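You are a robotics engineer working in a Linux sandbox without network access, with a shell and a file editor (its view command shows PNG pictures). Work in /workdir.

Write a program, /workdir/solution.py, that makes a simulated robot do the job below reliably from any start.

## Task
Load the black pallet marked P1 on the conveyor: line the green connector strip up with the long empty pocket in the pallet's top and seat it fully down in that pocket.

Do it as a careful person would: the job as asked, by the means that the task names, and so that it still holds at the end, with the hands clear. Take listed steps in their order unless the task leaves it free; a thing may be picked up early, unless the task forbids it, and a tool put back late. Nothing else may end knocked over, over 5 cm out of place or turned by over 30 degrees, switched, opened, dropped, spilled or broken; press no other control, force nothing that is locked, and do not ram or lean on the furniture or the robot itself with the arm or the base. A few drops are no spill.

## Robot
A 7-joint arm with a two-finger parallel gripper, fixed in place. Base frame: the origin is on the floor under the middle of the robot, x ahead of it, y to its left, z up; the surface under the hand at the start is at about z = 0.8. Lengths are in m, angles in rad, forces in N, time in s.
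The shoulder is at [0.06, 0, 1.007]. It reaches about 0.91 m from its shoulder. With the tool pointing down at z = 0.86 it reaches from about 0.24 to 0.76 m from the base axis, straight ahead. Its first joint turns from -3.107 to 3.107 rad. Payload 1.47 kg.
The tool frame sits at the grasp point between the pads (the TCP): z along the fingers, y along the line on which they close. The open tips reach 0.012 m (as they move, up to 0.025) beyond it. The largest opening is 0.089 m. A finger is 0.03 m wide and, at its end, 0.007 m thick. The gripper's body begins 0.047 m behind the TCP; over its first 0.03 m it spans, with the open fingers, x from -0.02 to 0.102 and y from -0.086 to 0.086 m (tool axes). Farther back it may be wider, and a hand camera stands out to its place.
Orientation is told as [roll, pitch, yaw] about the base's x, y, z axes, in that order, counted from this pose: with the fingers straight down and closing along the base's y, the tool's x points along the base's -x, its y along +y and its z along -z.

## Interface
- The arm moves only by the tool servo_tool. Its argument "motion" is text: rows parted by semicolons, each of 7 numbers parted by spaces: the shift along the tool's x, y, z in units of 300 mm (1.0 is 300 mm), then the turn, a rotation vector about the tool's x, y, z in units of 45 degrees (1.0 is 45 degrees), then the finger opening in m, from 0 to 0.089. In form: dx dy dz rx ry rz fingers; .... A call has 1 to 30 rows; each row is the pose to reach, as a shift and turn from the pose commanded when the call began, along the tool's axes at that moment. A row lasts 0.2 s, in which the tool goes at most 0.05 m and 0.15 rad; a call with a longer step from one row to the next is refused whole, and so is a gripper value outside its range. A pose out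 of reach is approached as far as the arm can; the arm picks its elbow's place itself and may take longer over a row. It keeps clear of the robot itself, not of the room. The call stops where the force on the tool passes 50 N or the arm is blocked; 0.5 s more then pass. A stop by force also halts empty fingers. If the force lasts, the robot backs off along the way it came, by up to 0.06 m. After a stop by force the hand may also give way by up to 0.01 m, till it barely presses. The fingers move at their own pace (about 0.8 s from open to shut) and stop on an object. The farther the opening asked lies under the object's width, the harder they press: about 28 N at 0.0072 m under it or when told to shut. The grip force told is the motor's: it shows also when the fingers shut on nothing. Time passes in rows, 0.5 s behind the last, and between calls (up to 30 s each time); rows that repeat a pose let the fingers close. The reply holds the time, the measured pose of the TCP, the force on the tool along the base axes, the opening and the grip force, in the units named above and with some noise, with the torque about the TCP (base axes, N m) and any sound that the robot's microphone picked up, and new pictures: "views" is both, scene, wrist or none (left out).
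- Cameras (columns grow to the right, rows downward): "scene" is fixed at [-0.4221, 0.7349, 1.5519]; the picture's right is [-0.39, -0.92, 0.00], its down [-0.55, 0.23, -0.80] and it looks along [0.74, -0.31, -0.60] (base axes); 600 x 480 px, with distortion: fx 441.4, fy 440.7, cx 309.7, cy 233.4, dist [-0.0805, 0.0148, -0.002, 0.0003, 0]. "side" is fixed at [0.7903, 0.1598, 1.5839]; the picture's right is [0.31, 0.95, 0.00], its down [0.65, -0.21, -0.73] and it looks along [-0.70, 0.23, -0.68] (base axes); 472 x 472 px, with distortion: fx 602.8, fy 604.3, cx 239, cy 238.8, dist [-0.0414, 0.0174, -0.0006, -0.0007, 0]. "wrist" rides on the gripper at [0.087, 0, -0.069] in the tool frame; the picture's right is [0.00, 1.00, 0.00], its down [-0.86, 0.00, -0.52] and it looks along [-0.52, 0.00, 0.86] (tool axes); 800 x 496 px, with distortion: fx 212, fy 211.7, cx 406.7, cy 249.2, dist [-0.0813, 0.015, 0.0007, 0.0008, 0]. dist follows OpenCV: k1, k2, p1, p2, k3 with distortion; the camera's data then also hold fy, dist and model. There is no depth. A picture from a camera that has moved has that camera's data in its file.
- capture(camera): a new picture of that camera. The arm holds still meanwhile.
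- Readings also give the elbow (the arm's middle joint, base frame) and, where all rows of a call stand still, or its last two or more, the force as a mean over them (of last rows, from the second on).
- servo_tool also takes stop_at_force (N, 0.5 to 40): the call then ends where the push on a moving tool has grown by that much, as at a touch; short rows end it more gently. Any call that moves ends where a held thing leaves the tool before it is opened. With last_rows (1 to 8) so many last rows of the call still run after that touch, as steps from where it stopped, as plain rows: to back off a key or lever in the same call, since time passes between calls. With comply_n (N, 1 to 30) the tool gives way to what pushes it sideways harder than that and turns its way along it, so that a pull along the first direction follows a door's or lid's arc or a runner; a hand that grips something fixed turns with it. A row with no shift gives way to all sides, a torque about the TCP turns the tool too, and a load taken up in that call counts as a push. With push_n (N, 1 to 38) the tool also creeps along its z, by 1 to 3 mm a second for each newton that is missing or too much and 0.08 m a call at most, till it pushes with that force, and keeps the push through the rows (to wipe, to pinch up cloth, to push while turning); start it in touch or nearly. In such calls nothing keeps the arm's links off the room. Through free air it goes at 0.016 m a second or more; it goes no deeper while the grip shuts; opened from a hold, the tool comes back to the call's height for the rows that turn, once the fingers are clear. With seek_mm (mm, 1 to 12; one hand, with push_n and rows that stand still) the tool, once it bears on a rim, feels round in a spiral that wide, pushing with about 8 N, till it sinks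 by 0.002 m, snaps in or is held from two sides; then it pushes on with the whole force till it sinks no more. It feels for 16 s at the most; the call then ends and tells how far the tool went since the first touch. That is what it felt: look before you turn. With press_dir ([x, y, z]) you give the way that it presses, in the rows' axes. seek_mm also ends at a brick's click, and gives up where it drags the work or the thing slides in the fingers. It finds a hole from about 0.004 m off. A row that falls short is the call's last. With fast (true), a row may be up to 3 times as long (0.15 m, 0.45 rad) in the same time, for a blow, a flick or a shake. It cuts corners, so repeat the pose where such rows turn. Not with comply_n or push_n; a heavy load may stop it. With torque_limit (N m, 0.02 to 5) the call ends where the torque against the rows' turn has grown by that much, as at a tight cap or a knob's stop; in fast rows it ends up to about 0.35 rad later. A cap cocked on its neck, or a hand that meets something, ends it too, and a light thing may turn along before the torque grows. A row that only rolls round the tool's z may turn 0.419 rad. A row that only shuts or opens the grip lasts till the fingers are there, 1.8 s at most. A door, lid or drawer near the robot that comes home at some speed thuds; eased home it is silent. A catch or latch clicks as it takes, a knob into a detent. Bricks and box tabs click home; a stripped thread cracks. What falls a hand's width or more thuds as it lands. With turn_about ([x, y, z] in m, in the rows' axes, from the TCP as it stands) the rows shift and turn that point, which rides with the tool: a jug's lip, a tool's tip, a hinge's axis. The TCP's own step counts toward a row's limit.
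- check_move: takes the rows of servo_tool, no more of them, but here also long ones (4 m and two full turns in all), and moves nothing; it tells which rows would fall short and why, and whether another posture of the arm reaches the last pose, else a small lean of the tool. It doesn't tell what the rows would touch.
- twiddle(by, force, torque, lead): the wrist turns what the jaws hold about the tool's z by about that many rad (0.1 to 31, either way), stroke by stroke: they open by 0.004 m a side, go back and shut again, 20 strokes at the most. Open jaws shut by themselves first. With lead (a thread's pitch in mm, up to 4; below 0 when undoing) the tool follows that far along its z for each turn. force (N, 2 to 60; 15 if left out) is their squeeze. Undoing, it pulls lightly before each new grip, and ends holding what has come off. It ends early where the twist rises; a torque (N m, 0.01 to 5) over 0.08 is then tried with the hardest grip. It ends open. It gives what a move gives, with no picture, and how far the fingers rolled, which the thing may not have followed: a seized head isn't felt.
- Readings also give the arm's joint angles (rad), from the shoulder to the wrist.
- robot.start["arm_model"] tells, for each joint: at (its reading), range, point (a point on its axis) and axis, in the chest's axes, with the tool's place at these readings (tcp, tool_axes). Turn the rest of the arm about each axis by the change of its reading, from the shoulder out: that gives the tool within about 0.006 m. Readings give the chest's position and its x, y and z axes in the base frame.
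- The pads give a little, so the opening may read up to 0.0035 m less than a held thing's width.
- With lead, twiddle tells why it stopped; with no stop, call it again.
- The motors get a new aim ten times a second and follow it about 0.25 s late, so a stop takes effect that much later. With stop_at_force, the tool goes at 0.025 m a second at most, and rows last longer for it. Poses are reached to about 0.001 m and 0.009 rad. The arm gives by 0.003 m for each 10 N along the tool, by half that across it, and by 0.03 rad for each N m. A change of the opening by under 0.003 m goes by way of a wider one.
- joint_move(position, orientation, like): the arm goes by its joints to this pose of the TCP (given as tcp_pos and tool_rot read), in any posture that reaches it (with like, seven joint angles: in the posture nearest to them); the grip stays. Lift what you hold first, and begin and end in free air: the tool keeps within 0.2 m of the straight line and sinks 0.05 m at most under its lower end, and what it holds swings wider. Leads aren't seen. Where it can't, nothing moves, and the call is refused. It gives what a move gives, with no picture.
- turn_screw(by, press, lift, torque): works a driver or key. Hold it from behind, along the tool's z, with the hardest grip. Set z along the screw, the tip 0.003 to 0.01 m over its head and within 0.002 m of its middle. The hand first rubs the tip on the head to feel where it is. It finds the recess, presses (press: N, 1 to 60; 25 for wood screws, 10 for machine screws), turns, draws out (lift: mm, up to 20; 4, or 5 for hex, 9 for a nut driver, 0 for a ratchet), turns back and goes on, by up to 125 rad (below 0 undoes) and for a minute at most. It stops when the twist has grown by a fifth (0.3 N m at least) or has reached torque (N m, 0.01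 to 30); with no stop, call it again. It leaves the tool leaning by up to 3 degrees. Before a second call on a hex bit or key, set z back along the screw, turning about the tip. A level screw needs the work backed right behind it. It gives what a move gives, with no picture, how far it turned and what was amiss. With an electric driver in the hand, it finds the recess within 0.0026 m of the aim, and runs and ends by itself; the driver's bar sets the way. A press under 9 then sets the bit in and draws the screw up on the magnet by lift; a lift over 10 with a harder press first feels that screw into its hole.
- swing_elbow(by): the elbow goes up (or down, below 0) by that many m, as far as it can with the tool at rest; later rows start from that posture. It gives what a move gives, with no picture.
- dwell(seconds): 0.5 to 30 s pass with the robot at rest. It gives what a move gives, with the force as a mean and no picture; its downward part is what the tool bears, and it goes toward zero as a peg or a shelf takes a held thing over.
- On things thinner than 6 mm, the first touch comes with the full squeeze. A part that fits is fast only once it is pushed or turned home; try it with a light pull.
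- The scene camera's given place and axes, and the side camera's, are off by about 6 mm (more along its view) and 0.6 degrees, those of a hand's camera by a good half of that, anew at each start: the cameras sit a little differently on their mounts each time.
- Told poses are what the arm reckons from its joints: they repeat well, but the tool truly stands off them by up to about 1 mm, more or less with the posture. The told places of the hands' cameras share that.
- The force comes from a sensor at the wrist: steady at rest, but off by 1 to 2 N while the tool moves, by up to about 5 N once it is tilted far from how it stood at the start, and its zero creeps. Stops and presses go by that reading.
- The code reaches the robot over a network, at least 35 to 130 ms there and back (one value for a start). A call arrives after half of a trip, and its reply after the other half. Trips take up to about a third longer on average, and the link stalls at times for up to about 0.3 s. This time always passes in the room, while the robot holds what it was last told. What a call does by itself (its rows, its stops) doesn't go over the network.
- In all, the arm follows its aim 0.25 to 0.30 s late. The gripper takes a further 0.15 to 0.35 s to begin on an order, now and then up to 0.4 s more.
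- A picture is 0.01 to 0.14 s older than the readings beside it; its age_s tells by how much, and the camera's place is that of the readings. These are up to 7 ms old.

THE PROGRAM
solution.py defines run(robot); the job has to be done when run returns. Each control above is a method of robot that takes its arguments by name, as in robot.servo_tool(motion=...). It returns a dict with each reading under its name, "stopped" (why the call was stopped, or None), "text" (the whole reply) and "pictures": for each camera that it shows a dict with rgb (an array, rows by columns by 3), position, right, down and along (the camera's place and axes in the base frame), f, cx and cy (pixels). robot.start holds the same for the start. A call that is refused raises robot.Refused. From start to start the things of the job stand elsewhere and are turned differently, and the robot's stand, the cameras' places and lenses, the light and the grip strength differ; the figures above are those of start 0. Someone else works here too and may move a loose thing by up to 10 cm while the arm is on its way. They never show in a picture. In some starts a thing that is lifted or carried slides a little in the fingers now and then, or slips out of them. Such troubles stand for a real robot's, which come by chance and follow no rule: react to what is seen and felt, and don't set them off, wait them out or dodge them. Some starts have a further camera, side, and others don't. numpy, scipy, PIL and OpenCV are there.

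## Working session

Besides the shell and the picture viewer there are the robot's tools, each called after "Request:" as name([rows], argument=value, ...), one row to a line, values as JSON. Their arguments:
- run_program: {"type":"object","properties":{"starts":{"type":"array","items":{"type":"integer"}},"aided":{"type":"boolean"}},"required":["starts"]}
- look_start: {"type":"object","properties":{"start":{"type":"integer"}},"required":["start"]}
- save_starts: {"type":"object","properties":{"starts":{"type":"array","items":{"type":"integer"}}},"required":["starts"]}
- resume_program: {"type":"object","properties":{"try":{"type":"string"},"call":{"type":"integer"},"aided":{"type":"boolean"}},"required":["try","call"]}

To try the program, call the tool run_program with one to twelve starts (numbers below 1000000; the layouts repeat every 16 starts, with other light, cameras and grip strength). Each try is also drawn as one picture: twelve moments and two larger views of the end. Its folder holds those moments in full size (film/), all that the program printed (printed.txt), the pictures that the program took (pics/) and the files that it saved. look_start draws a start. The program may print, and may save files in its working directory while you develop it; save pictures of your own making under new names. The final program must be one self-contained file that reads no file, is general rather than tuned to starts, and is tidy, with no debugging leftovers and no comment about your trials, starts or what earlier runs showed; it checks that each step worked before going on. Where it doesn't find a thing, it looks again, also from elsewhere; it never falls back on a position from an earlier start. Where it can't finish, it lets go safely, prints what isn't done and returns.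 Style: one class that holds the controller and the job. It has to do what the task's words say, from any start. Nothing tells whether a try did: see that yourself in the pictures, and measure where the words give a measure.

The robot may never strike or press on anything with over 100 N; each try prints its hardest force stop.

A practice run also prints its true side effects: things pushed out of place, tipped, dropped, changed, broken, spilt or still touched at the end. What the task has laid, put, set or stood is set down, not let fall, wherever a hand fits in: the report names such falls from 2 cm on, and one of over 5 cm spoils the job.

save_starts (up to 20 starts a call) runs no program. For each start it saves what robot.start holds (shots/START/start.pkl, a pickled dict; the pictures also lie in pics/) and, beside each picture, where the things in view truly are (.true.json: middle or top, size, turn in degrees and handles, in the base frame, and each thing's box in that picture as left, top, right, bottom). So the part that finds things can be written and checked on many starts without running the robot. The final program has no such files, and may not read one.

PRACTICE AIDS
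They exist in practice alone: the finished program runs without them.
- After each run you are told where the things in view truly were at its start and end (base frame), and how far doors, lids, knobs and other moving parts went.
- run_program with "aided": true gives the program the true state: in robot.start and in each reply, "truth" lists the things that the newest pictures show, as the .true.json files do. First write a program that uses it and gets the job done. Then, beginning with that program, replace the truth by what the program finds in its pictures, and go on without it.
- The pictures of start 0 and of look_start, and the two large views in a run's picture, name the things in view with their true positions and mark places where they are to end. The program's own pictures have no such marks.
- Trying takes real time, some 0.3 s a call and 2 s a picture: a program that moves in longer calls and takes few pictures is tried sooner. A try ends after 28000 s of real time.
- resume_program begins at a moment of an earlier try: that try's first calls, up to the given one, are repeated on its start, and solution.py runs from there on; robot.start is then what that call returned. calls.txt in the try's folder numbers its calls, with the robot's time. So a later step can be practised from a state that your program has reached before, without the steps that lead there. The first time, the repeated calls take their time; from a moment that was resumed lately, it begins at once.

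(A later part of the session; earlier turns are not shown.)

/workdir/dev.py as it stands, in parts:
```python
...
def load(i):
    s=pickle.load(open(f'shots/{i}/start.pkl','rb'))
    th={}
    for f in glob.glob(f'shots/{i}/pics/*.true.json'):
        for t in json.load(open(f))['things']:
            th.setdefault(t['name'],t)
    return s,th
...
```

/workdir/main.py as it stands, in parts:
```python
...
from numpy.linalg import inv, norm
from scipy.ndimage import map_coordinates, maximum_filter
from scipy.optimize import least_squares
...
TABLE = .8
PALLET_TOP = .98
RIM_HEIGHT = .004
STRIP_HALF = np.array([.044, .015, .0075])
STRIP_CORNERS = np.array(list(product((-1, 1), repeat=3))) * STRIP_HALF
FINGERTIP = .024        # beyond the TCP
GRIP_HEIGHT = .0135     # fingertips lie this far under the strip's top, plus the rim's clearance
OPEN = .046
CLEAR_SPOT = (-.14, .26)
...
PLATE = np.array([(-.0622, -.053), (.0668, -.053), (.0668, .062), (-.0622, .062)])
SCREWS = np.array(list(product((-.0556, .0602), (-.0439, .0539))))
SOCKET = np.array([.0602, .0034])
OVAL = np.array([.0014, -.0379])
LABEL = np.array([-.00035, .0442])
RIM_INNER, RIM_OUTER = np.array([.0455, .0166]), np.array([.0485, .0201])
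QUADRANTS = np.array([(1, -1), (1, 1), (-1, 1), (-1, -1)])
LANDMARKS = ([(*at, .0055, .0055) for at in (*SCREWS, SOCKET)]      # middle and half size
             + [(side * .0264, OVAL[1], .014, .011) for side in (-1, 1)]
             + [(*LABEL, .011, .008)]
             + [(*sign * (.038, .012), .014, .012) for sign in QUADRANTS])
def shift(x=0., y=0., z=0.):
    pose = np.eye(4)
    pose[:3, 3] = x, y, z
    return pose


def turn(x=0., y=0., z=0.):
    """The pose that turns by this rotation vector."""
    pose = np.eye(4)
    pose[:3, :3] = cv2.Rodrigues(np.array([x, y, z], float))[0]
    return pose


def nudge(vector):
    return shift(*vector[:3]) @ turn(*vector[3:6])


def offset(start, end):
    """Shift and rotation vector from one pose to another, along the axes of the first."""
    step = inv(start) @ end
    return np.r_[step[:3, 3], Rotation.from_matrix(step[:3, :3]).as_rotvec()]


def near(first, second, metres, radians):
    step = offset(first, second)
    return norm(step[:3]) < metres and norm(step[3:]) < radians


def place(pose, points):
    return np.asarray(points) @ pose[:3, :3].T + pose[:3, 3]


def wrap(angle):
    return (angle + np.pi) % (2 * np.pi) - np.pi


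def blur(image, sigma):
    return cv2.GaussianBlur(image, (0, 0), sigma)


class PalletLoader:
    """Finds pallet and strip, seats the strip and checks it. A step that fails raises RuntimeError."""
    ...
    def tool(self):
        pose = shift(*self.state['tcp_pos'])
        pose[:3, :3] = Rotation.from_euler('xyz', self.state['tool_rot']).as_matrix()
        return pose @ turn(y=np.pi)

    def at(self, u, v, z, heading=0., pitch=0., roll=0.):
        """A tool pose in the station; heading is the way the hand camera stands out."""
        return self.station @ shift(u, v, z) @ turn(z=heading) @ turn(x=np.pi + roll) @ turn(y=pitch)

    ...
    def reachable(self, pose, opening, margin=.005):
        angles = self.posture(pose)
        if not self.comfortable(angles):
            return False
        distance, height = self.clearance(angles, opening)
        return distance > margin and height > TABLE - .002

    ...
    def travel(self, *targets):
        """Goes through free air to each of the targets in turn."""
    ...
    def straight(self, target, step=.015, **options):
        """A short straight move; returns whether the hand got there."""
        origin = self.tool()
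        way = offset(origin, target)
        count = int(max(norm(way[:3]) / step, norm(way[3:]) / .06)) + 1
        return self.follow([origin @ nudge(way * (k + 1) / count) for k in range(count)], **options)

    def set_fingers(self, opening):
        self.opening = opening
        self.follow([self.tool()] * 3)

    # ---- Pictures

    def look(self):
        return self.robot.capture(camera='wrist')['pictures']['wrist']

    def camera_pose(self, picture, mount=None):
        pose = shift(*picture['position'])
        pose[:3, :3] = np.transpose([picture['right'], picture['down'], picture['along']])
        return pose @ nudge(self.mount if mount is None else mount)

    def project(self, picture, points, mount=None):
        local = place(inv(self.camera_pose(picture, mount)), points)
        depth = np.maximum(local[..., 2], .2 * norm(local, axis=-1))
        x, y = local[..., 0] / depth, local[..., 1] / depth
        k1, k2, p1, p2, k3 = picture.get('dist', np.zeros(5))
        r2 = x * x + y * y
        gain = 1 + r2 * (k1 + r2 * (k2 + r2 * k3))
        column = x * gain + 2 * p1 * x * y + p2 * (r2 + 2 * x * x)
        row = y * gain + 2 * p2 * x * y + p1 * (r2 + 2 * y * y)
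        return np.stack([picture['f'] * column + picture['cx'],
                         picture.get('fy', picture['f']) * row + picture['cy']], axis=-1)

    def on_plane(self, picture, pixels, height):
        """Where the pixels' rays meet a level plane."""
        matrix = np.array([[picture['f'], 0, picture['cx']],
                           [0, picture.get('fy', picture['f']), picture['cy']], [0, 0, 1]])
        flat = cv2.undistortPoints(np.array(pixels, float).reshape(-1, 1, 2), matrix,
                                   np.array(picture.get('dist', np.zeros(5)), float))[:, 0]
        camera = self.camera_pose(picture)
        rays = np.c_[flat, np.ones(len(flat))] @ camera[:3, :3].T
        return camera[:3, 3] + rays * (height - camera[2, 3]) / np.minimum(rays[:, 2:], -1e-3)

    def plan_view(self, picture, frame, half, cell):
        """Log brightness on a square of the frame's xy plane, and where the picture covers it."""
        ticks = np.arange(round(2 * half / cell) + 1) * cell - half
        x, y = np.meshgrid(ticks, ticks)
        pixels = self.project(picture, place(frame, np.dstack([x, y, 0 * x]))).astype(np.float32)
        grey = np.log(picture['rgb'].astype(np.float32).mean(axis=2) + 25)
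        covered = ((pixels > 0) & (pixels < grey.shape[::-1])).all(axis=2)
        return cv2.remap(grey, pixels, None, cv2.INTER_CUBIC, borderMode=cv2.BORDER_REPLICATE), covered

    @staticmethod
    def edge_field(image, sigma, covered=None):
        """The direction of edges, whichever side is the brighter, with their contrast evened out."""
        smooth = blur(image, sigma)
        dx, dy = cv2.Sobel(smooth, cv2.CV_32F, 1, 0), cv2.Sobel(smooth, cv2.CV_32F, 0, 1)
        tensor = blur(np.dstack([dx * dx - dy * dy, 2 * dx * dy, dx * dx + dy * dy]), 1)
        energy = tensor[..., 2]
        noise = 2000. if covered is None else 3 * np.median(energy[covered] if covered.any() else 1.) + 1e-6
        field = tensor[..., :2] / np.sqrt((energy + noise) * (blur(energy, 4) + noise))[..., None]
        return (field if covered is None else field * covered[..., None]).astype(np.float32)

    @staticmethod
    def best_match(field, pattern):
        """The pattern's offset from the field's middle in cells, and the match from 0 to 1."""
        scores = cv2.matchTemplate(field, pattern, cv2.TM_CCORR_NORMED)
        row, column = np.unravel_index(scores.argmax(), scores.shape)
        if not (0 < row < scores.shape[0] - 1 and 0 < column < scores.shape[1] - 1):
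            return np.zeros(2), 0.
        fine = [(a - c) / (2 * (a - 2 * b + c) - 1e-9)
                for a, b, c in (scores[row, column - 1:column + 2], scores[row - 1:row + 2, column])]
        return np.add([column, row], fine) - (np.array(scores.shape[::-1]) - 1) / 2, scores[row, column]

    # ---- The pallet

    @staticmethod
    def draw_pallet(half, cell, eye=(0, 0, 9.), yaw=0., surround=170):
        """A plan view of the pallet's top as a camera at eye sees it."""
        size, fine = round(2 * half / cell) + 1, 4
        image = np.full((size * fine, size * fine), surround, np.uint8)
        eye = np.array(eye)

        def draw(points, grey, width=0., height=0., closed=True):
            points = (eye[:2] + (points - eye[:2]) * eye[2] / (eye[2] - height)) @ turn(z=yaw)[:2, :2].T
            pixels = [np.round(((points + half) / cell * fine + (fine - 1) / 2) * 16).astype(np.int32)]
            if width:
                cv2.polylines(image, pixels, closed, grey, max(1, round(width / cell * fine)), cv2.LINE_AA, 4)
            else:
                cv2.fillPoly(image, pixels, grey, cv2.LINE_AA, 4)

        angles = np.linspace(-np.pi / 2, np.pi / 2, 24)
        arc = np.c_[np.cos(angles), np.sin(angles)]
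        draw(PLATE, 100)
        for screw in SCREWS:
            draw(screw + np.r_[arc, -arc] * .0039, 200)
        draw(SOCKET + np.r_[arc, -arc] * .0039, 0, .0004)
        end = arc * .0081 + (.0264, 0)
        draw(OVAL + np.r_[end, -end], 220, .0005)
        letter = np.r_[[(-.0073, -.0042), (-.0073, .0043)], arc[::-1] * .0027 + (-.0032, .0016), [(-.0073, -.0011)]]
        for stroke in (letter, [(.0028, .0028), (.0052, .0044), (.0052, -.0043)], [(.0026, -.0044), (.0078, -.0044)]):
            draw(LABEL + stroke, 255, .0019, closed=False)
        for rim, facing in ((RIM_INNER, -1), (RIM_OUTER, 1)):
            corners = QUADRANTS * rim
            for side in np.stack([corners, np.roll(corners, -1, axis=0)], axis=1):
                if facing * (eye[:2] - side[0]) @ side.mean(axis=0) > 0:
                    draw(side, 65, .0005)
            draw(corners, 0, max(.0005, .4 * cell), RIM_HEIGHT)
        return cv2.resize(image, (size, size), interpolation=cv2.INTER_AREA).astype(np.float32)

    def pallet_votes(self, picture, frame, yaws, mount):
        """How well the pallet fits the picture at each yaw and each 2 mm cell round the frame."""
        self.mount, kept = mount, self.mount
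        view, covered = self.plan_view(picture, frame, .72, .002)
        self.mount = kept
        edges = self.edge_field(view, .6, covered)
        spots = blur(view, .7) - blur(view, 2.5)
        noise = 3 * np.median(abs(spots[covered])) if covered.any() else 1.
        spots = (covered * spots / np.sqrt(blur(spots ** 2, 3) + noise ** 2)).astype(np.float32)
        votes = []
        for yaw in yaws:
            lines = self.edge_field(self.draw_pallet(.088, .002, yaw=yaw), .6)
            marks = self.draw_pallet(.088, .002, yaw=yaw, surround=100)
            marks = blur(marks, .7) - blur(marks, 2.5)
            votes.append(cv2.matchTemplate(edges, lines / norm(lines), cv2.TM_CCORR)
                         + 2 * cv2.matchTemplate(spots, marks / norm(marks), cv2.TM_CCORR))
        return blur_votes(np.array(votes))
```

```bash
cd /workdir; python - <<'E'
src=open('main.py').read()
src=src[:src.index('    # ---- Pictures')]
src=src.replace("from scipy.ndimage import map_coordinates, maximum_filter","from scipy.ndimage import map_coordinates")
src=src.replace("GRIP_HEIGHT = .0135     # fingertips lie this far under the strip's top, plus the rim's clearance\n","GRIP_HEIGHT = .006      # of the fingertips over the strip's foot, so that they clear the rim\n")
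src+='''    # ---- Pictures

    @staticmethod
    def placed(picture, mount=np.zeros(6)):
        """The picture with its camera's pose, corrected by mount."""
        told = shift(*picture['position'])
        told[:3, :3] = np.transpose([picture['right'], picture['down'], picture['along']])
        return {'fy': picture['f'], 'dist': np.zeros(5), **picture, 'pose': told @ nudge(mount)}

    def look(self):
        return self.placed(self.robot.capture(camera='wrist')['pictures']['wrist'], self.mount)

    def look_from(self, pose):
        self.travel(pose)
        return self.look()

    @staticmethod
    def project(picture, points):
        local = place(inv(picture['pose']), points)
        depth = np.maximum(local[..., 2], .2 * norm(local, axis=-1))
        x, y = local[..., 0] / depth, local[..., 1] / depth
        k1, k2, p1, p2, k3 = picture['dist']
        r2 = x * x + y * y
        gain = 1 + r2 * (k1 + r2 * (k2 + r2 * k3))
        column = x * gain + 2 * p1 * x * y + p2 * (r2 + 2 * x * x)
        row = y * gain + 2 * p2 * x * y + p1 * (r2 + 2 * y * y)
        return np.stack([picture['f'] * column + picture['cx'], picture['fy'] * row + picture['cy']], axis=-1)

    @staticmethod
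    def on_plane(picture, pixels, height):
        """Where the pixels' rays meet a level plane."""
        matrix = np.array([[picture['f'], 0, picture['cx']], [0, picture['fy'], picture['cy']], [0, 0, 1]])
        flat = cv2.undistortPoints(pixels.astype(float)[:, None], matrix, np.array(picture['dist'], float))[:, 0]
        rays = np.c_[flat, np.ones(len(flat))] @ picture['pose'][:3, :3].T
        eye = picture['pose'][:3, 3]
        return eye + rays * (height - eye[2]) / np.minimum(rays[:, 2:], -1e-3)

    @staticmethod
    def sample(image, pixels):
        return map_coordinates(image, [pixels[..., 1], pixels[..., 0]], order=1, mode='nearest')

    def plan_view(self, picture, frame, half, cell):
        """Log brightness on a rectangle of the frame's xy plane, and where the picture covers it."""
        x, y = np.meshgrid(*[np.arange(round(2 * side / cell) + 1) * cell - side for side in half * np.ones(2)])
        pixels = self.project(picture, place(frame, np.dstack([x, y, 0 * x]))).astype(np.float32)
        grey = np.log(picture['rgb'].astype(np.float32).mean(axis=2) + 25)
        covered = ((pixels > 0) & (pixels < grey.shape[::-1])).all(axis=2)
        return cv2.remap(grey, pixels, None, cv2.INTER_CUBIC, borderMode=cv2.BORDER_REPLICATE), covered

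    @staticmethod
    def edge_field(image, covered=None, sigma=.7):
        """The direction of edges, with their contrast evened out; covered is left out for a drawing."""
        smooth = blur(image, sigma)
        dx, dy = cv2.Sobel(smooth, cv2.CV_32F, 1, 0), cv2.Sobel(smooth, cv2.CV_32F, 0, 1)
        tensor = blur(np.dstack([dx * dx - dy * dy, 2 * dx * dy, dx * dx + dy * dy]), 1)
        energy = tensor[..., 2]
        noise = 2000. if covered is None or not covered.any() else 3 * float(np.median(energy[covered])) + 1e-6
        return tensor[..., :2] / np.sqrt((energy + noise) * (blur(energy, 4) + noise))[..., None]

    @staticmethod
    def best_match(field, pattern):
        """The pattern's offset from the field's middle in cells, and the match from 0 to 1."""
        scores = cv2.matchTemplate(field, pattern, cv2.TM_CCORR_NORMED)
        row, column = np.unravel_index(scores.argmax(), scores.shape)
        if not (0 < row < scores.shape[0] - 1 and 0 < column < scores.shape[1] - 1):
            return np.zeros(2), 0.
        fine = [(a - c) / (2 * (a - 2 * b + c) - 1e-9)
                for a, b, c in (scores[row, column - 1:column + 2], scores[row - 1:row + 2, column])]
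        return np.add([column, row], fine) - (np.array(scores.shape[::-1]) - 1) / 2, scores[row, column]

    # ---- Finding the pallet

    @staticmethod
    def draw_pallet(half, cell, eye=(0, 0, 9.), yaw=0., surround=170):
        """A plan view of the pallet's top as a camera at eye sees it."""
        size, fine = round(2 * half / cell) + 1, 4
        image = np.full((size * fine, size * fine), surround, np.uint8)
        eye = np.array(eye)

        def draw(points, grey, width=0., height=0., closed=True):
            points = (eye[:2] + (points - eye[:2]) * eye[2] / (eye[2] - height)) @ turn(z=yaw)[:2, :2].T
            pixels = [np.round(((points + half) / cell * fine + (fine - 1) / 2) * 16).astype(np.int32)]
            if width:
                cv2.polylines(image, pixels, closed, grey, max(1, round(width / cell * fine)), cv2.LINE_AA, 4)
            else:
                cv2.fillPoly(image, pixels, grey, cv2.LINE_AA, 4)

        angles = np.linspace(-np.pi / 2, np.pi / 2, 24)
        arc = np.c_[np.cos(angles), np.sin(angles)]
        draw(PLATE, 100)
        for screw in SCREWS:
            draw(screw + np.r_[arc, -arc] * .0039, 200)
        draw(SOCKET + np.r_[arc, -arc] * .0039, 0, .0004)
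        end = arc * .0081 + (.0264, 0)
        draw(OVAL + np.r_[end, -end], 220, .0005)
        letter = np.r_[[(-.0073, -.0042), (-.0073, .0043)], arc[::-1] * .0027 + (-.0032, .0016), [(-.0073, -.0011)]]
        for stroke in (letter, [(.0028, .0028), (.0052, .0044), (.0052, -.0043)], [(.0026, -.0044), (.0078, -.0044)]):
            draw(LABEL + stroke, 255, .0019, closed=False)
        for rim, facing in ((RIM_INNER, -1), (RIM_OUTER, 1)):
            corners = QUADRANTS * rim
            for side in np.stack([corners, np.roll(corners, -1, axis=0)], axis=1):
                if facing * (eye[:2] - side[0]) @ side.mean(axis=0) > 0:
                    draw(side, 65, .0005)
            draw(corners, 0, max(.0005, .4 * cell), RIM_HEIGHT)
        return cv2.resize(image, (size, size), interpolation=cv2.INTER_AREA).astype(np.float32)

    def spot_pallet(self, pictures):
        """The likeliest pallet pose within the arm's reach, and its lead over any other place."""
        middle, half, cell, size = np.array([.38, 0]), np.array([.52, .82]), .002, .088
        yaws = np.radians(np.arange(0, 360, 6))
        lines = [self.edge_field(self.draw_pallet(size, cell, yaw=yaw)) for yaw in yaws]
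        marks = [self.draw_pallet(size, cell, yaw=yaw, surround=100) for yaw in yaws]
        marks = [blur(mark, .7) - blur(mark, 2.5) for mark in marks]
        votes = 0
        for picture in pictures:
            view, covered = self.plan_view(picture, shift(*middle, PALLET_TOP), half, cell)
            if not covered.any():
                continue
            edges = self.edge_field(view, covered) * covered[..., None]
            spots = blur(view, .7) - blur(view, 2.5)
            spots = covered * spots / np.sqrt(blur(spots ** 2, 3) + 9 * np.median(spots[covered] ** 2) + 1e-8)
            fits = (cv2.matchTemplate(edges, line / norm(line), cv2.TM_CCORR)
                    + 2 * cv2.matchTemplate(spots, mark / norm(mark), cv2.TM_CCORR)
                    for line, mark in zip(lines, marks))
            votes = votes + np.array([blur(cv2.dilate(fit, np.ones((11, 11))), 2)[::2, ::2] for fit in fits])
        x, y = np.meshgrid(*[low + 2 * cell * np.arange(count)
                             for low, count in zip(middle - half + size, votes.shape[:0:-1])])
        votes *= (np.cos(yaws[:, None, None] - np.arctan2(y, x)) > 0) & (abs(np.hypot(x, y) - .6) < .22)
        k, row, column = np.unravel_index(votes.argmax(), votes.shape)
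        rival = votes[:, np.hypot(x - x[row, column], y - y[row, column]) > .08].max()
        return shift(x[row, column], y[row, column], PALLET_TOP) @ turn(z=yaws[k]), votes.max() / rival

    def match_pallet(self, picture, guess, window, yaws):
        """The pallet pose near a guess that explains a close picture best, and the match from 0 to 1."""
        half, cell = .068, .001
        pattern = self.edge_field(self.draw_pallet(half, cell, offset(guess, picture['pose'])[:3]))
        found = []
        for height, yaw in product(np.linspace(-.012, .012, 7), yaws):
            frame = guess @ shift(z=height) @ turn(z=yaw)
            field = self.edge_field(*self.plan_view(picture, frame, half + window, cell))
            cells, score = self.best_match(field, pattern)
            found.append((frame @ shift(*cells * cell), score))
        return max(found, key=lambda match: match[1])

    def landmarks(self, picture, window):
        """The pallet's landmarks that a picture shows: their places on the pallet and their pixels."""
        half, cell = .08, .0004
        field = self.edge_field(*self.plan_view(picture, self.pocket, half, cell), sigma=.9)
        drawing = self.draw_pallet(half, cell, offset(self.pocket, picture['pose'])[:3])
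        pattern, margin = self.edge_field(drawing, sigma=.9), round(window / cell)
        points, seen = [], []
        for x, y, a, b in LANDMARKS:
            left, right, low, high = (round((value + half) / cell) for value in (x - a, x + a, y - b, y + b))
            around = field[low - margin:high + margin + 1, left - margin:right + margin + 1]
            cells, score = self.best_match(around, pattern[low:high + 1, left:right + 1])
            if score > .3:
                points.append((x, y, 0))
                seen.append((*(cells * cell + (x, y)), 0))
        return np.reshape(points, (-1, 3)), self.project(picture, place(self.pocket, np.reshape(seen, (-1, 3))))

    def adjust(self, pictures, sightings, pocket_play, mount_play):
        """Fits the pocket's pose and the camera's mount to sightings; returns how many of them agree."""
        play = np.r_[pocket_play, np.full(6, mount_play)]

        def unpack(scaled):
            change = scaled * play
            return self.pocket @ shift(*change[:3]) @ turn(z=change[3]), self.mount + change[4:]

        def misses(scaled):
            pocket, mount = unpack(scaled)
            return np.concatenate([self.project(self.placed(picture, mount), place(pocket, points)) - pixels
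                                   for picture, (points, pixels) in zip(pictures, sightings)])

        best = least_squares(lambda scaled: np.r_[misses(scaled).ravel(), .3 * scaled], np.zeros(10),
                             loss='soft_l1', f_scale=.5).x
        agreeing = np.sum(norm(misses(best), axis=1) < 1.5)
        self.pocket, self.mount = unpack(best)
        return agreeing

    def survey(self):
        """Measures the pocket and the wrist camera's mount from several sides; returns whether that worked."""
        self.pocket, score = self.match_pallet(self.look_from(self.at(-.08, 0, 1.1)), self.station @ shift(z=PALLET_TOP),
                                               .04, np.radians(np.arange(-10, 11, 2)))
        if score < .3:
            return False
        self.station = shift(z=-self.pocket[2, 3]) @ self.pocket
        stands = [(-.07, 0, 1.1), (-.03, .035, 1.03, -.8), (-.04, 0, 1.03), (-.03, -.035, 1.03, .8),
                  (-.035, -.01, 1.03, 0, 0, .4)]
        pictures = [self.look_from(self.at(*stand)) for stand in stands]
        corners = np.c_[PLATE, np.zeros(4)]
        poses = [self.match_pallet(picture, self.pocket, .025, np.radians([-3, -1.5, 0, 1.5, 3]))[0]
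                 for picture in pictures]
        sightings = [(corners, self.project(picture, place(pose, corners))) for picture, pose in zip(pictures, poses)]
        agreeing = self.adjust(pictures, sightings, np.full(4, .05), .007)
        for window in (.003, .002, .0016):
            pictures = [self.placed(picture, self.mount) for picture in pictures]
            sightings = [self.landmarks(picture, window) for picture in pictures]
            agreeing = self.adjust(pictures, sightings, np.full(4, .05), .007)
        self.station = shift(z=-self.pocket[2, 3]) @ self.pocket
        return agreeing >= 25 and abs(self.pocket[2, 3] - PALLET_TOP) < .006

    def find_pallet(self):
        """Finds the pallet in the first pictures, or else in further ones taken from high up."""
        pictures = [self.placed(picture) for picture in self.robot.start['pictures'].values()]
        for azimuths in ((), (.7, 0, -.7), (-1.1, -.35, .35, 1.1)):
            for azimuth in azimuths:
                lookout = turn(z=azimuth) @ shift(.36, 0, 1.27) @ turn(x=np.pi) @ turn(y=.3)
                pictures.append(self.look_from(lookout))
            pallet, lead = self.spot_pallet(pictures)
            if lead > 1.15 or azimuths:
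                self.station, self.mount = shift(z=-PALLET_TOP) @ pallet, np.zeros(6)
                if self.survey():
                    return
        raise RuntimeError('pallet P1 was not found')

    def follow_pocket(self, pictures):
        """Checks the pocket's place in close pictures; returns whether its landmarks were there."""
        before = self.pocket
        sightings = [self.landmarks(picture, .0028) for picture in pictures]
        if self.adjust(pictures, sightings, (.001, .001, .0001, .005), 0) < 4:
            self.pocket = before
            return False
        return True

    # ---- Finding the strip

    @staticmethod
    def tinted(picture):
        """The picture with two maps of its greenness: relative for regions, absolute for edges."""
        rgb = picture['rgb'].astype(np.float32)
        cast = np.median(rgb / (rgb.mean(axis=2, keepdims=True) + 1), axis=(0, 1))
        red, green, blue = np.moveaxis(rgb * cast.mean() / cast, 2, 0)
        return {**picture, 'green': blur(green - np.maximum(red, blue), 1) / (blur(green, 1) + 15),
                'chroma': blur(green - (red + blue) / 2, .7)}

    @staticmethod
    def green_outlines(picture):
        """The convex outlines of the picture's green patches, the largest first."""
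        mask = cv2.morphologyEx((picture['green'] > .06).astype(np.uint8), cv2.MORPH_OPEN, np.ones((3, 3)))
        mask = cv2.morphologyEx(mask, cv2.MORPH_CLOSE, np.ones((7, 7)))
        _, labels, stats, _ = cv2.connectedComponentsWithStats(mask)
        patches = [labels == k for k in 1 + np.argsort(-stats[1:, 4])[:4] if stats[k, 4] > 80]
        return [cv2.convexHull(np.argwhere(patch)[:, ::-1].astype(np.float32))[:, 0]
                for patch in patches if picture['green'][patch].max() > .1]

    def fit_outline(self, picture, outline, guess, play):
        """The pose near a guess at which the strip fills an outline, and the misfit."""
        angles = np.linspace(0, 2 * np.pi, 36, endpoint=False)
        ways = np.array([np.cos(angles), np.sin(angles)])
        extent = (outline @ ways).max(axis=0)

        def misses(scaled):
            corners = self.project(picture, place(guess @ nudge(scaled * play), STRIP_CORNERS))
            return np.r_[((corners @ ways).max(axis=0) - extent) / 2, scaled]

        best = least_squares(misses, np.zeros(6), loss='soft_l1', max_nfev=30)
        return guess @ nudge(best.x * play), best.cost

    def find_edges(self, picture, strip, reach):
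        """Points on the strip's silhouette, and the pixel and normal of the green edge beside each."""
        eye = place(inv(strip), picture['pose'][:3, 3])
        points, tangents = [], []
        for axis, (a, b) in product(range(3), QUADRANTS):
            i, j = (axis + 1) % 3, (axis + 2) % 3
            if (a * eye[i] > STRIP_HALF[i]) != (b * eye[j] > STRIP_HALF[j]):
                for along in np.arange(.0025 - STRIP_HALF[axis], STRIP_HALF[axis] - .002, .001 if axis else .002):
                    points.append(np.roll([along, a * STRIP_HALF[i], b * STRIP_HALF[j]], axis))
                    tangents.append(np.eye(3)[axis] * 1e-4)
        points = np.array(points)
        pixels = self.project(picture, place(strip, points))
        normals = (self.project(picture, place(strip, points + tangents)) - pixels)[:, ::-1] * (1, -1)
        normals *= (np.sign(((pixels - pixels.mean(axis=0)) * normals).sum(axis=1)) / norm(normals, axis=1))[:, None]
        steps = np.arange(-reach, reach + .01, .25)
        inner, outer = (self.sample(picture['chroma'], pixels[:, None] + (steps + side)[:, None] * normals[:, None])
                        for side in (-.75, .75))
        fall = inner - outer
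        peak, strength = fall.argmax(axis=1), fall.max(axis=1)
        weights = np.maximum(fall - .6 * strength[:, None], 0) * (abs(steps - steps[peak, None]) < 1.6)
        pixels = pixels + (weights @ steps / (weights.sum(axis=1) + 1e-9))[:, None] * normals
        good = (peak > 0) & (peak < len(steps) - 1) & (strength > .25 * np.percentile(strength, 75))
        return points[good], pixels[good], normals[good]

    def fit_edges(self, pictures, guess, play):
        """The pose near a guess whose silhouette lies on the green edges of all the pictures."""
        play, scaled = np.r_[play, .3], np.zeros(7)     # the last unknown is the edges' bias in pixels
        for reach in (5, 3, 2):
            edges = [self.find_edges(picture, guess @ nudge(scaled * play), reach) for picture in pictures]

            def misses(trial):
                strip = guess @ nudge(trial * play)
                miss = np.concatenate([((self.project(picture, place(strip, points)) - pixels) * normals).sum(axis=1)
                                       for picture, (points, pixels, normals) in zip(pictures, edges)])
                miss += trial[6] * play[6]
                return np.r_[miss / np.sqrt(1 + abs(miss) * 6 / reach), trial]

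            scaled = least_squares(misses, scaled, max_nfev=30).x
        return guess @ nudge(scaled * play)

    def overlap(self, picture, outline, strip):
        model = cv2.convexHull(self.project(picture, place(strip, STRIP_CORNERS)).astype(np.float32))
        shared = cv2.intersectConvexConvex(model, outline)[0]
        return shared / (cv2.contourArea(model) + cv2.contourArea(outline) - shared)

    def resting_guesses(self, picture, outline):
        """Ways in which the strip could lie to make an outline: pose, its play and a handicap."""
        for (floor, loose), side in product(((TABLE, 0), (TABLE + .01, 1), (.95, 1), (PALLET_TOP, 1)), (0, 1)):
            height = floor + STRIP_HALF[2 - side]
            if picture['pose'][2, 3] < height + .04:
                continue
            middle, size, angle = cv2.minAreaRect(self.on_plane(picture, outline, height)[:, :2].astype(np.float32))
            if .06 < max(size) < .14 and np.hypot(*middle) < 1:
                yaw = np.radians(angle + 90 * (size[1] > size[0]))
                lift, tilt = (.006, .12) if loose else (.001, .015)
                play = [.01, lift, .01, tilt, .2, tilt] if side else [.01, .01, lift, tilt, tilt, .2]
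                yield shift(*middle, height) @ turn(z=yaw) @ turn(x=side * np.pi / 2), np.array(play), 2 * loose + side

    def label_contrast(self, picture, strip):
        """How green the middle line of the strip's upper face is, against the lines beside it."""
        x, y = np.meshgrid(np.linspace(-.036, .036, 60), (-.009, 0, .009))
        points = place(strip, np.dstack([x, y, np.full_like(x, STRIP_HALF[2])]))
        left, middle, right = self.sample(picture['green'], self.project(picture, points)).mean(axis=1)
        return 2 * middle / (left + right)

    def sight_strip(self, picture, expected=None):
        """The strip's pose if the picture shows it whole, else None; its axes keep to the expected ones."""
        picture = self.tinted(picture)
        for outline in self.green_outlines(picture):
            guesses = list(self.resting_guesses(picture, outline))
            if self.held is not None:
                guesses = [(expected, np.array([.006, .002, .006, .05, .2, .05]), 0)]
            fits = [(*self.fit_outline(picture, outline, guess, play), play, handicap)
                    for guess, play, handicap in guesses]
            for strip, _, play, _ in sorted(fits, key=lambda fit: fit[1] + fit[3])[:2]:
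                strip = self.fit_edges([picture], strip, play)
                if self.overlap(picture, outline, strip) > .82:
                    return self.orient(picture, strip, expected)
        return None

    def orient(self, picture, strip, expected):
        """Settles which way the strip's axes point: z out of the labels, x as expected or else outward."""
        eye = place(inv(strip), picture['pose'][:3, 3])
        if self.held is None and abs(eye[2]) > .35 * norm(eye):
            facing = strip if eye[2] > 0 else strip @ turn(x=np.pi)
            strip = facing if self.label_contrast(picture, facing) < .85 else facing @ turn(x=np.pi)
        elif strip[:3, 2] @ ((0, 0, 1) if expected is None else expected[:3, 2]) < 0:
            strip = strip @ turn(x=np.pi)
        way = strip[:3, 3] * (1, 1, 0) if expected is None else expected[:3, 0]
        return strip if strip[:3, 0] @ way > 0 else strip @ turn(z=np.pi)

    def find_strip(self):
        """Looks for the strip from where the hand is, then from round the station."""
        strip = self.sight_strip(self.look())
        lookouts = [(-.12, .25, 1.05), (-.05, 0, 1.07), (-.1, .2, .9), (-.22, .2, .9), (-.12, .42, 1.),
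                    (-.04, .17, 1.07, -.8), (-.15, .25, 1.15, .8), (-.12, 0, 1.1, -.8)]
        for lookout in (self.at(*stand) for stand in lookouts):
            if strip is None and self.reachable(lookout, OPEN):
                strip = self.sight_strip(self.look_from(lookout))
        if strip is None:
            raise RuntimeError('the strip is not to be seen')
        return strip

    def sight_held(self, picture):
        """Measures how the strip sits in the fingers."""
        strip = self.sight_strip(picture, self.tool() @ self.held)
        if strip is None:
            raise RuntimeError('the strip is not to be seen in the hand')
        self.held = inv(self.tool()) @ strip
        return strip

    # ---- Taking the strip

    @staticmethod
    def resting(strip):
        """The strip's frame rolled so that z points up, and by how many quarter turns."""
        quarters = max(range(4), key=lambda k: (strip @ turn(x=k * np.pi / 2))[2, 2])
        return strip @ turn(x=quarters * np.pi / 2), quarters

    @staticmethod
    def fingers_at(frame, pitch):
        """The tool pose that has its lowest fingertip edge at a frame, leaning back by pitch."""
        return frame @ turn(x=np.pi) @ turn(y=pitch) @ shift(.015 * np.sign(pitch), 0, -FINGERTIP)

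    @staticmethod
    def short_of(pose):
        return shift(z=.02) @ pose @ shift(z=-.04)

    def workable(self, pose, opening):
        return self.reachable(pose, opening) and self.reachable(self.short_of(pose), OPEN)

    def plan_grasp(self, strip, pitches=(0, .1, -.1, .2)):
        """The most upright and central grasp across the strip that fits there, or None."""
        rest, quarters = self.resting(strip)
        height = 0 if quarters % 2 else GRIP_HEIGHT - STRIP_HALF[2]
        choices = product(pitches, (0, .008, -.008, .016, -.016), (0, np.pi))
        for pitch, along, flip in sorted(choices, key=lambda choice: abs(choice[0]) + 10 * abs(choice[1])):
            edge = along - .015 * np.sign(pitch) * np.cos(pitch)
            grasp = self.fingers_at(rest @ turn(z=flip) @ shift(edge, 0, height), pitch)
            if self.workable(grasp, OPEN):
                return grasp
        return None

    def way_out(self, strip):
        """The shift by which a strip is slid towards the clear spot."""
        way = (self.at(*CLEAR_SPOT, 0) - strip)[:3, 3] * (1, 1, 0)
        return shift(*way * min(1, .09 / norm(way)))

    def plan_slide(self, strip):
        """A pose of the shut fingertips on top of the strip from which they can slide it out, or None."""
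        rest, quarters = self.resting(strip)
        top = STRIP_HALF[1 if quarters % 2 else 2]
        choices = product((0, .3, .6, .9, 1.2), (0, .018, -.018, .035, -.035), np.radians(np.arange(0, 360, 30)))
        for pitch, along, heading in sorted(choices, key=lambda c: c[0] + 20 * abs(c[1]) + .1 * abs(wrap(c[2]))):
            touch = self.fingers_at(rest @ shift(along, 0, top) @ turn(z=heading), pitch)
            if self.workable(touch, 0) and self.workable(self.way_out(strip) @ touch, 0):
                return touch
        return None

    def plan(self, strip):
        """The next thing to do with a lying strip, and the tool pose for it."""
        upside_down = self.resting(strip)[1] == 2
        grasp = self.plan_grasp(strip, (1.05,)) if upside_down else None
        if grasp is None:
            grasp = self.plan_grasp(strip)
        if grasp is not None:
            return self.pick, grasp
        touch = self.plan_slide(strip) if strip[2, 3] < TABLE + .03 else None
        if touch is None:
            raise RuntimeError('the strip lies where the hand cannot get at it')
        return self.slide, touch

    def fetch(self, strip):
        """Goes to the strip, after it if it has been moved, and picks it up or slides it clear."""
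        for _ in range(4):
            action, pose = self.plan(strip)
            seen = self.sight_strip(self.look_from(self.short_of(pose)), strip)
            if seen is None:
                break
            if near(self.resting(seen)[0], self.resting(strip)[0], .004, .08) and seen[:3, 2] @ strip[:3, 2] > 0:
                return action(seen, seen @ inv(strip) @ pose)
            strip = seen
        raise RuntimeError('the strip is no longer where it was')

    def slide(self, strip, touch):
        """Presses lightly on a strip that cannot be gripped where it lies, and slides it into the open."""
        self.set_fingers(0)
        self.straight(shift(z=.01) @ touch)
        self.straight(shift(z=-.004) @ touch, .003, stop_at_force=3)
        if self.state['stopped']:
            self.straight(self.way_out(strip) @ self.tool(), .006, push_n=6, press_dir=list(-touch[2, :3]))
        self.straight(self.short_of(self.tool()))

    def pick(self, strip, grasp):
        self.straight(shift(z=.02) @ grasp)
        self.straight(grasp, .004, stop_at_force=5)
        seen = self.sight_strip(self.look(), strip)
        if seen is not None and near(seen, strip, .006, .15) and near(self.tool(), grasp, .004, .05):
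            self.set_fingers(0)
            if abs(self.state['width'] - 2 * STRIP_HALF[1 + self.resting(strip)[1] % 2]) < .005:
                self.held = inv(self.tool()) @ seen
                self.straight(self.short_of(self.tool()))
                return
            self.set_fingers(OPEN)
        self.straight(self.short_of(grasp))
        raise RuntimeError('the strip was not between the fingers')

    # ---- Putting the strip down

    def release(self):
        self.held = None
        self.set_fingers(self.state['width'] + .014)
        self.straight(shift(z=.01) @ self.tool() @ shift(z=-.035))

    def set_down(self, attitude, wanted=lambda strip: True):
        """Sets the strip on the clear spot in an attitude, at a yaw that suits the arm and wanted."""
        lift = TABLE - place(attitude, STRIP_CORNERS)[:, 2].min()
        yaws = np.radians([0, 30, -30, 60, -60, 90, -90, 120, -120, 150, -150, 180])
        for (du, dv), yaw in product(((0, 0), (-.04, .06), (.05, .06)), yaws):
            strip = self.station @ shift(CLEAR_SPOT[0] + du, CLEAR_SPOT[1] + dv, lift) @ turn(z=yaw) @ attitude
            pose = strip @ inv(self.held)
            if self.reachable(pose, OPEN) and self.reachable(shift(z=.05) @ pose, OPEN) and wanted(strip):
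                self.travel(shift(z=.05) @ pose)
                self.straight(shift(z=.015) @ pose)
                self.straight(shift(z=-.015) @ pose, .003, stop_at_force=3)
                return self.release()
        raise RuntimeError('there is no place to set the strip down')

    def turn_over(self, strip):
        """Takes a held strip that is not label side up one step towards lying that way."""
        if self.resting(strip)[1] % 2:
            self.set_down(turn(x=.85))
        elif self.tool()[2, 2] < -.8:
            self.set_down(turn(x=np.pi), lambda lying: self.plan_grasp(lying, (1.05,)) is not None)
        else:
            self.set_down(turn(y=np.sign(self.held[0, 0] + self.held[2, 0]) * 1.85) @ turn(x=np.pi))

    def seat(self, over, aside=(0, 0)):
        """The tool pose that holds the strip lined up with the pocket, its foot so far over the floor."""
        half_turn = turn(z=0 if self.held[0, 0] > 0 else np.pi)
        return self.pocket @ shift(*aside, over + STRIP_HALF[2]) @ half_turn @ inv(self.held)

    def foot_height(self, strip):
        """How far the highest corner of the strip's foot is over the pocket's floor."""
        return place(inv(self.pocket) @ strip, STRIP_CORNERS[::2])[:, 2].max()

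    def carry(self):
        """Brings the strip low over the table to the pallet, and checks that the pocket is still there."""
        stands = [(-.045, 0, 1.035)]
        if self.tool()[2, 3] < PALLET_TOP:
            stands = [(-.07, .2, .89), (-.05, .17, 1.035)] + stands
        self.travel(*(self.at(*stand) for stand in stands))
        picture = self.look()
        self.sight_held(picture)
        if not self.follow_pocket([picture]) and not self.survey():
            raise RuntimeError('the pocket is no longer where it was')

    def insert(self):
        """Lines the strip up over the pocket, lowers it by feel and lets go once it is down."""
        self.travel(self.seat(.02))
        for aside in ((0, 0), (0, 0), (.0015, 0), (-.0015, 0), (0, .0012), (0, -.0012), (.003, 0), (-.003, 0)):
            for _ in range(4):
                picture = self.look()
                self.sight_held(picture)
                self.follow_pocket([picture])
                hover = self.seat(RIM_HEIGHT + .004, aside)
                if near(self.tool(), hover, .0008, .03):
                    break
                self.straight(hover)
            self.straight(self.seat(-.004, aside), .001, stop_at_force=5)
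            if self.foot_height(self.sight_held(self.look())) < .0025:
                return self.release()
            self.straight(shift(z=.008) @ self.tool())
        self.set_down(np.eye(4))
        raise RuntimeError('the strip would not go down into the pocket')

    def seated(self, strip):
        """Checks from three sides that the strip lies label side up on the pocket's floor."""
        if norm(offset(self.pocket, strip)[:2]) > .008 or strip[2, 2] < .9:
            return False
        stands = [(-.04, 0, 1.04), (-.03, .035, 1.04, -.8), (-.03, -.035, 1.04, .8)]
        pictures = [self.tinted(self.look_from(self.at(*stand))) for stand in stands]
        self.follow_pocket(pictures)
        strip = self.fit_edges(pictures, strip, [.005, .005, .005, .1, .1, .1])
        foot = place(inv(self.pocket) @ strip, STRIP_CORNERS[::2])
        return (abs(foot[:, :2]) < RIM_INNER + .0012).all() and self.foot_height(strip) < .002

    # ---- The job

    def step(self):
        """Does the next thing that the strip needs; returns whether it is seated."""
        if self.held is not None:
            strip = self.sight_held(self.look())
            if self.resting(strip)[1]:
                self.turn_over(strip)
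            else:
                self.carry()
                self.insert()
            return False
        if self.opening != OPEN:
            self.set_fingers(OPEN)
            if self.reachable(self.tool() @ shift(z=-.02), OPEN):
                self.straight(self.tool() @ shift(z=-.02))
        strip = self.find_strip()
        if self.seated(strip):
            return True
        self.fetch(strip)
        return False

    def attempt(self, action):
        """Runs an action; a setback is reported and gives None."""
        try:
            return action()
        except (RuntimeError, self.robot.Refused) as setback:
            print(f'Setback: {setback}.')
            return None

    def run(self):
        self.set_fingers(OPEN)
        if not self.attempt(self.find_pallet):
            print('Not done: the strip was left where it lay.')
            return
        done = any(self.attempt(self.step) for _ in range(24))
        if self.held is not None:
            self.attempt(lambda: self.set_down(turn(x=-self.resting(self.tool() @ self.held)[1] * np.pi / 2)))
        self.attempt(lambda: self.travel(self.at(-.16, .08, 1.14)))
        print('Done: the strip is seated in P1.' if done else 'Not done: the strip is not seated in P1.')


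def run(robot):
    PalletLoader(robot).run()
'''
src=src.replace("""                if self.survey():
                    return
""","""                if self.survey():
                    return True
""")
open('main.py','w').write(src)
E
cat > t_coarse.py <<'E'
import sys,time,types
from main import *
import dev
def loader(start):
    return PalletLoader(types.SimpleNamespace(start=start,Refused=KeyError))
if __name__=='__main__':
  for i in map(int,sys.argv[1:]):
    s,th=dev.load(i);L=loader(s);T=shift(*th['P1 pocket']['top'])@turn(z=np.radians(th['P1 pocket']['yaw']))
    out=[]
    for cams in (('scene','wrist'),('scene','wrist','side')):
        t=time.time();P,lead=L.spot_pallet([L.placed(s['pictures'][c]) for c in cams]);o=offset(T,P)
        out.append('%s %.0f lead %.2f %.1fs'%((o[:2]*1000).round(),np.degrees(o[5]),lead,time.time()-t))
    print(i,' | '.join(out),flush=True)
E
export OMP_NUM_THREADS=1; python t_coarse.py $(seq 0 17) > /tmp/x1 & python t_coarse.py $(seq 18 31) 1000 2001 30002 400003 > /tmp/x2; wait; cat /tmp/x1 /tmp/x2
```

```text
0 [-4.  1.] -3 lead 1.84 5.4s | [-4.  1.] 3 lead 2.11 7.2s
1 [ 4. -4.] 3 lead 1.72 5.0s | [ 4. -4.] 3 lead 1.94 9.5s
2 [4. 1.] 0 lead 1.58 6.7s | [4. 1.] 0 lead 1.99 7.7s
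3 [2. 4.] 3 lead 1.32 5.8s | [-1.  6.] 3 lead 1.58 8.3s
4 [6. 8.] 3 lead 1.79 5.2s | [6. 8.] 3 lead 1.57 7.5s
5 [21. -7.] 0 lead 1.29 5.9s | [ 9. -7.] 0 lead 1.81 8.0s
6 [-10.  -7.] -3 lead 1.22 4.7s | [-10.  -7.] -3 lead 1.48 7.4s
7 [-1. -8.] -3 lead 1.81 5.0s | [-4. -5.] 3 lead 1.68 7.7s
8 [ 1. -2.] 3 lead 1.58 4.9s | [-2.  1.] -3 lead 1.66 8.4s
9 [1. 6.] -3 lead 1.99 5.0s | [-2.  4.] -3 lead 2.43 7.5s
10 [-1.  4.] -3 lead 1.50 5.0s | [-1.  4.] -3 lead 1.50 7.1s
11 [  1. -13.] 3 lead 1.73 5.1s | [ 1. -7.] 3 lead 1.54 7.3s
12 [ 1. -1.] -3 lead 1.31 5.2s | [ 4. -4.] -3 lead 1.38 7.1s
13 [-10.   3.] 0 lead 1.38 5.2s | [-6. -1.] 0 lead 1.83 8.5s
14 [  1. -10.] 3 lead 1.20 4.9s | [  7. -10.] -3 lead 1.25 9.4s
15 [-4.  9.] -3 lead 1.27 5.9s | [-1.  6.] -3 lead 1.39 7.5s
16 [-1. 10.] -3 lead 1.76 5.2s | [-7.  4.] -3 lead 1.64 7.4s
17 [-1. -4.] 3 lead 1.29 6.6s | [-4. -7.] 3 lead 1.28 9.3s
18 [0. 1.] 0 lead 2.00 5.7s | [ 0. -3.] 0 lead 2.27 8.1s
19 [0. 0.] 3 lead 1.96 5.0s | [ 6. -6.] 3 lead 1.75 7.7s
20 [-2. -6.] 3 lead 1.87 6.4s | [ 1. -4.] 3 lead 1.99 7.7s
21 [0. 9.] 0 lead 1.55 6.5s | [0. 1.] 0 lead 1.56 8.6s
22 [-1.  1.] -3 lead 1.51 5.1s | [-1.  1.] -3 lead 1.44 7.6s
23 [-1. -2.] 3 lead 1.28 5.6s | [-1. -2.] 3 lead 1.29 7.5s
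24 [ 6. -2.] 3 lead 2.06 5.5s | [4. 1.] 3 lead 2.38 8.1s
25 [-16.   6.] -3 lead 1.45 4.9s | [-11.   6.] -3 lead 1.67 7.5s
26 [ -1. -24.] -3 lead 1.35 5.0s | [  1. -10.] 3 lead 1.59 7.4s
27 [-1.  7.] -3 lead 1.00 5.0s | [-1.  7.] -3 lead 1.27 9.0s
28 [-1.  1.] 3 lead 1.47 4.8s | [-1.  1.] 3 lead 1.52 7.2s
29 [-6. -1.] 0 lead 1.92 4.9s | [-2. -1.] 0 lead 2.09 7.4s
30 [-1.  4.] -3 lead 1.36 4.8s | [1. 1.] -3 lead 1.45 7.4s
31 [-3. -3.] -3 lead 1.46 5.1s | [-3. -3.] -3 lead 1.46 7.4s
1000 [-2.  1.] -3 lead 1.80 4.8s | [-2.  1.] -3 lead 1.88 7.1s
2001 [ 4. -4.] -3 lead 1.43 5.1s | [ 1. -7.] -3 lead 1.47 7.9s
30002 [ 0. -3.] 0 lead 1.57 5.3s | [ 4. -3.] 0 lead 1.99 7.4s
400003 [-4.  4.] 3 lead 1.65 5.0s | [-1.  1.] 3 lead 1.55 11.2s
```

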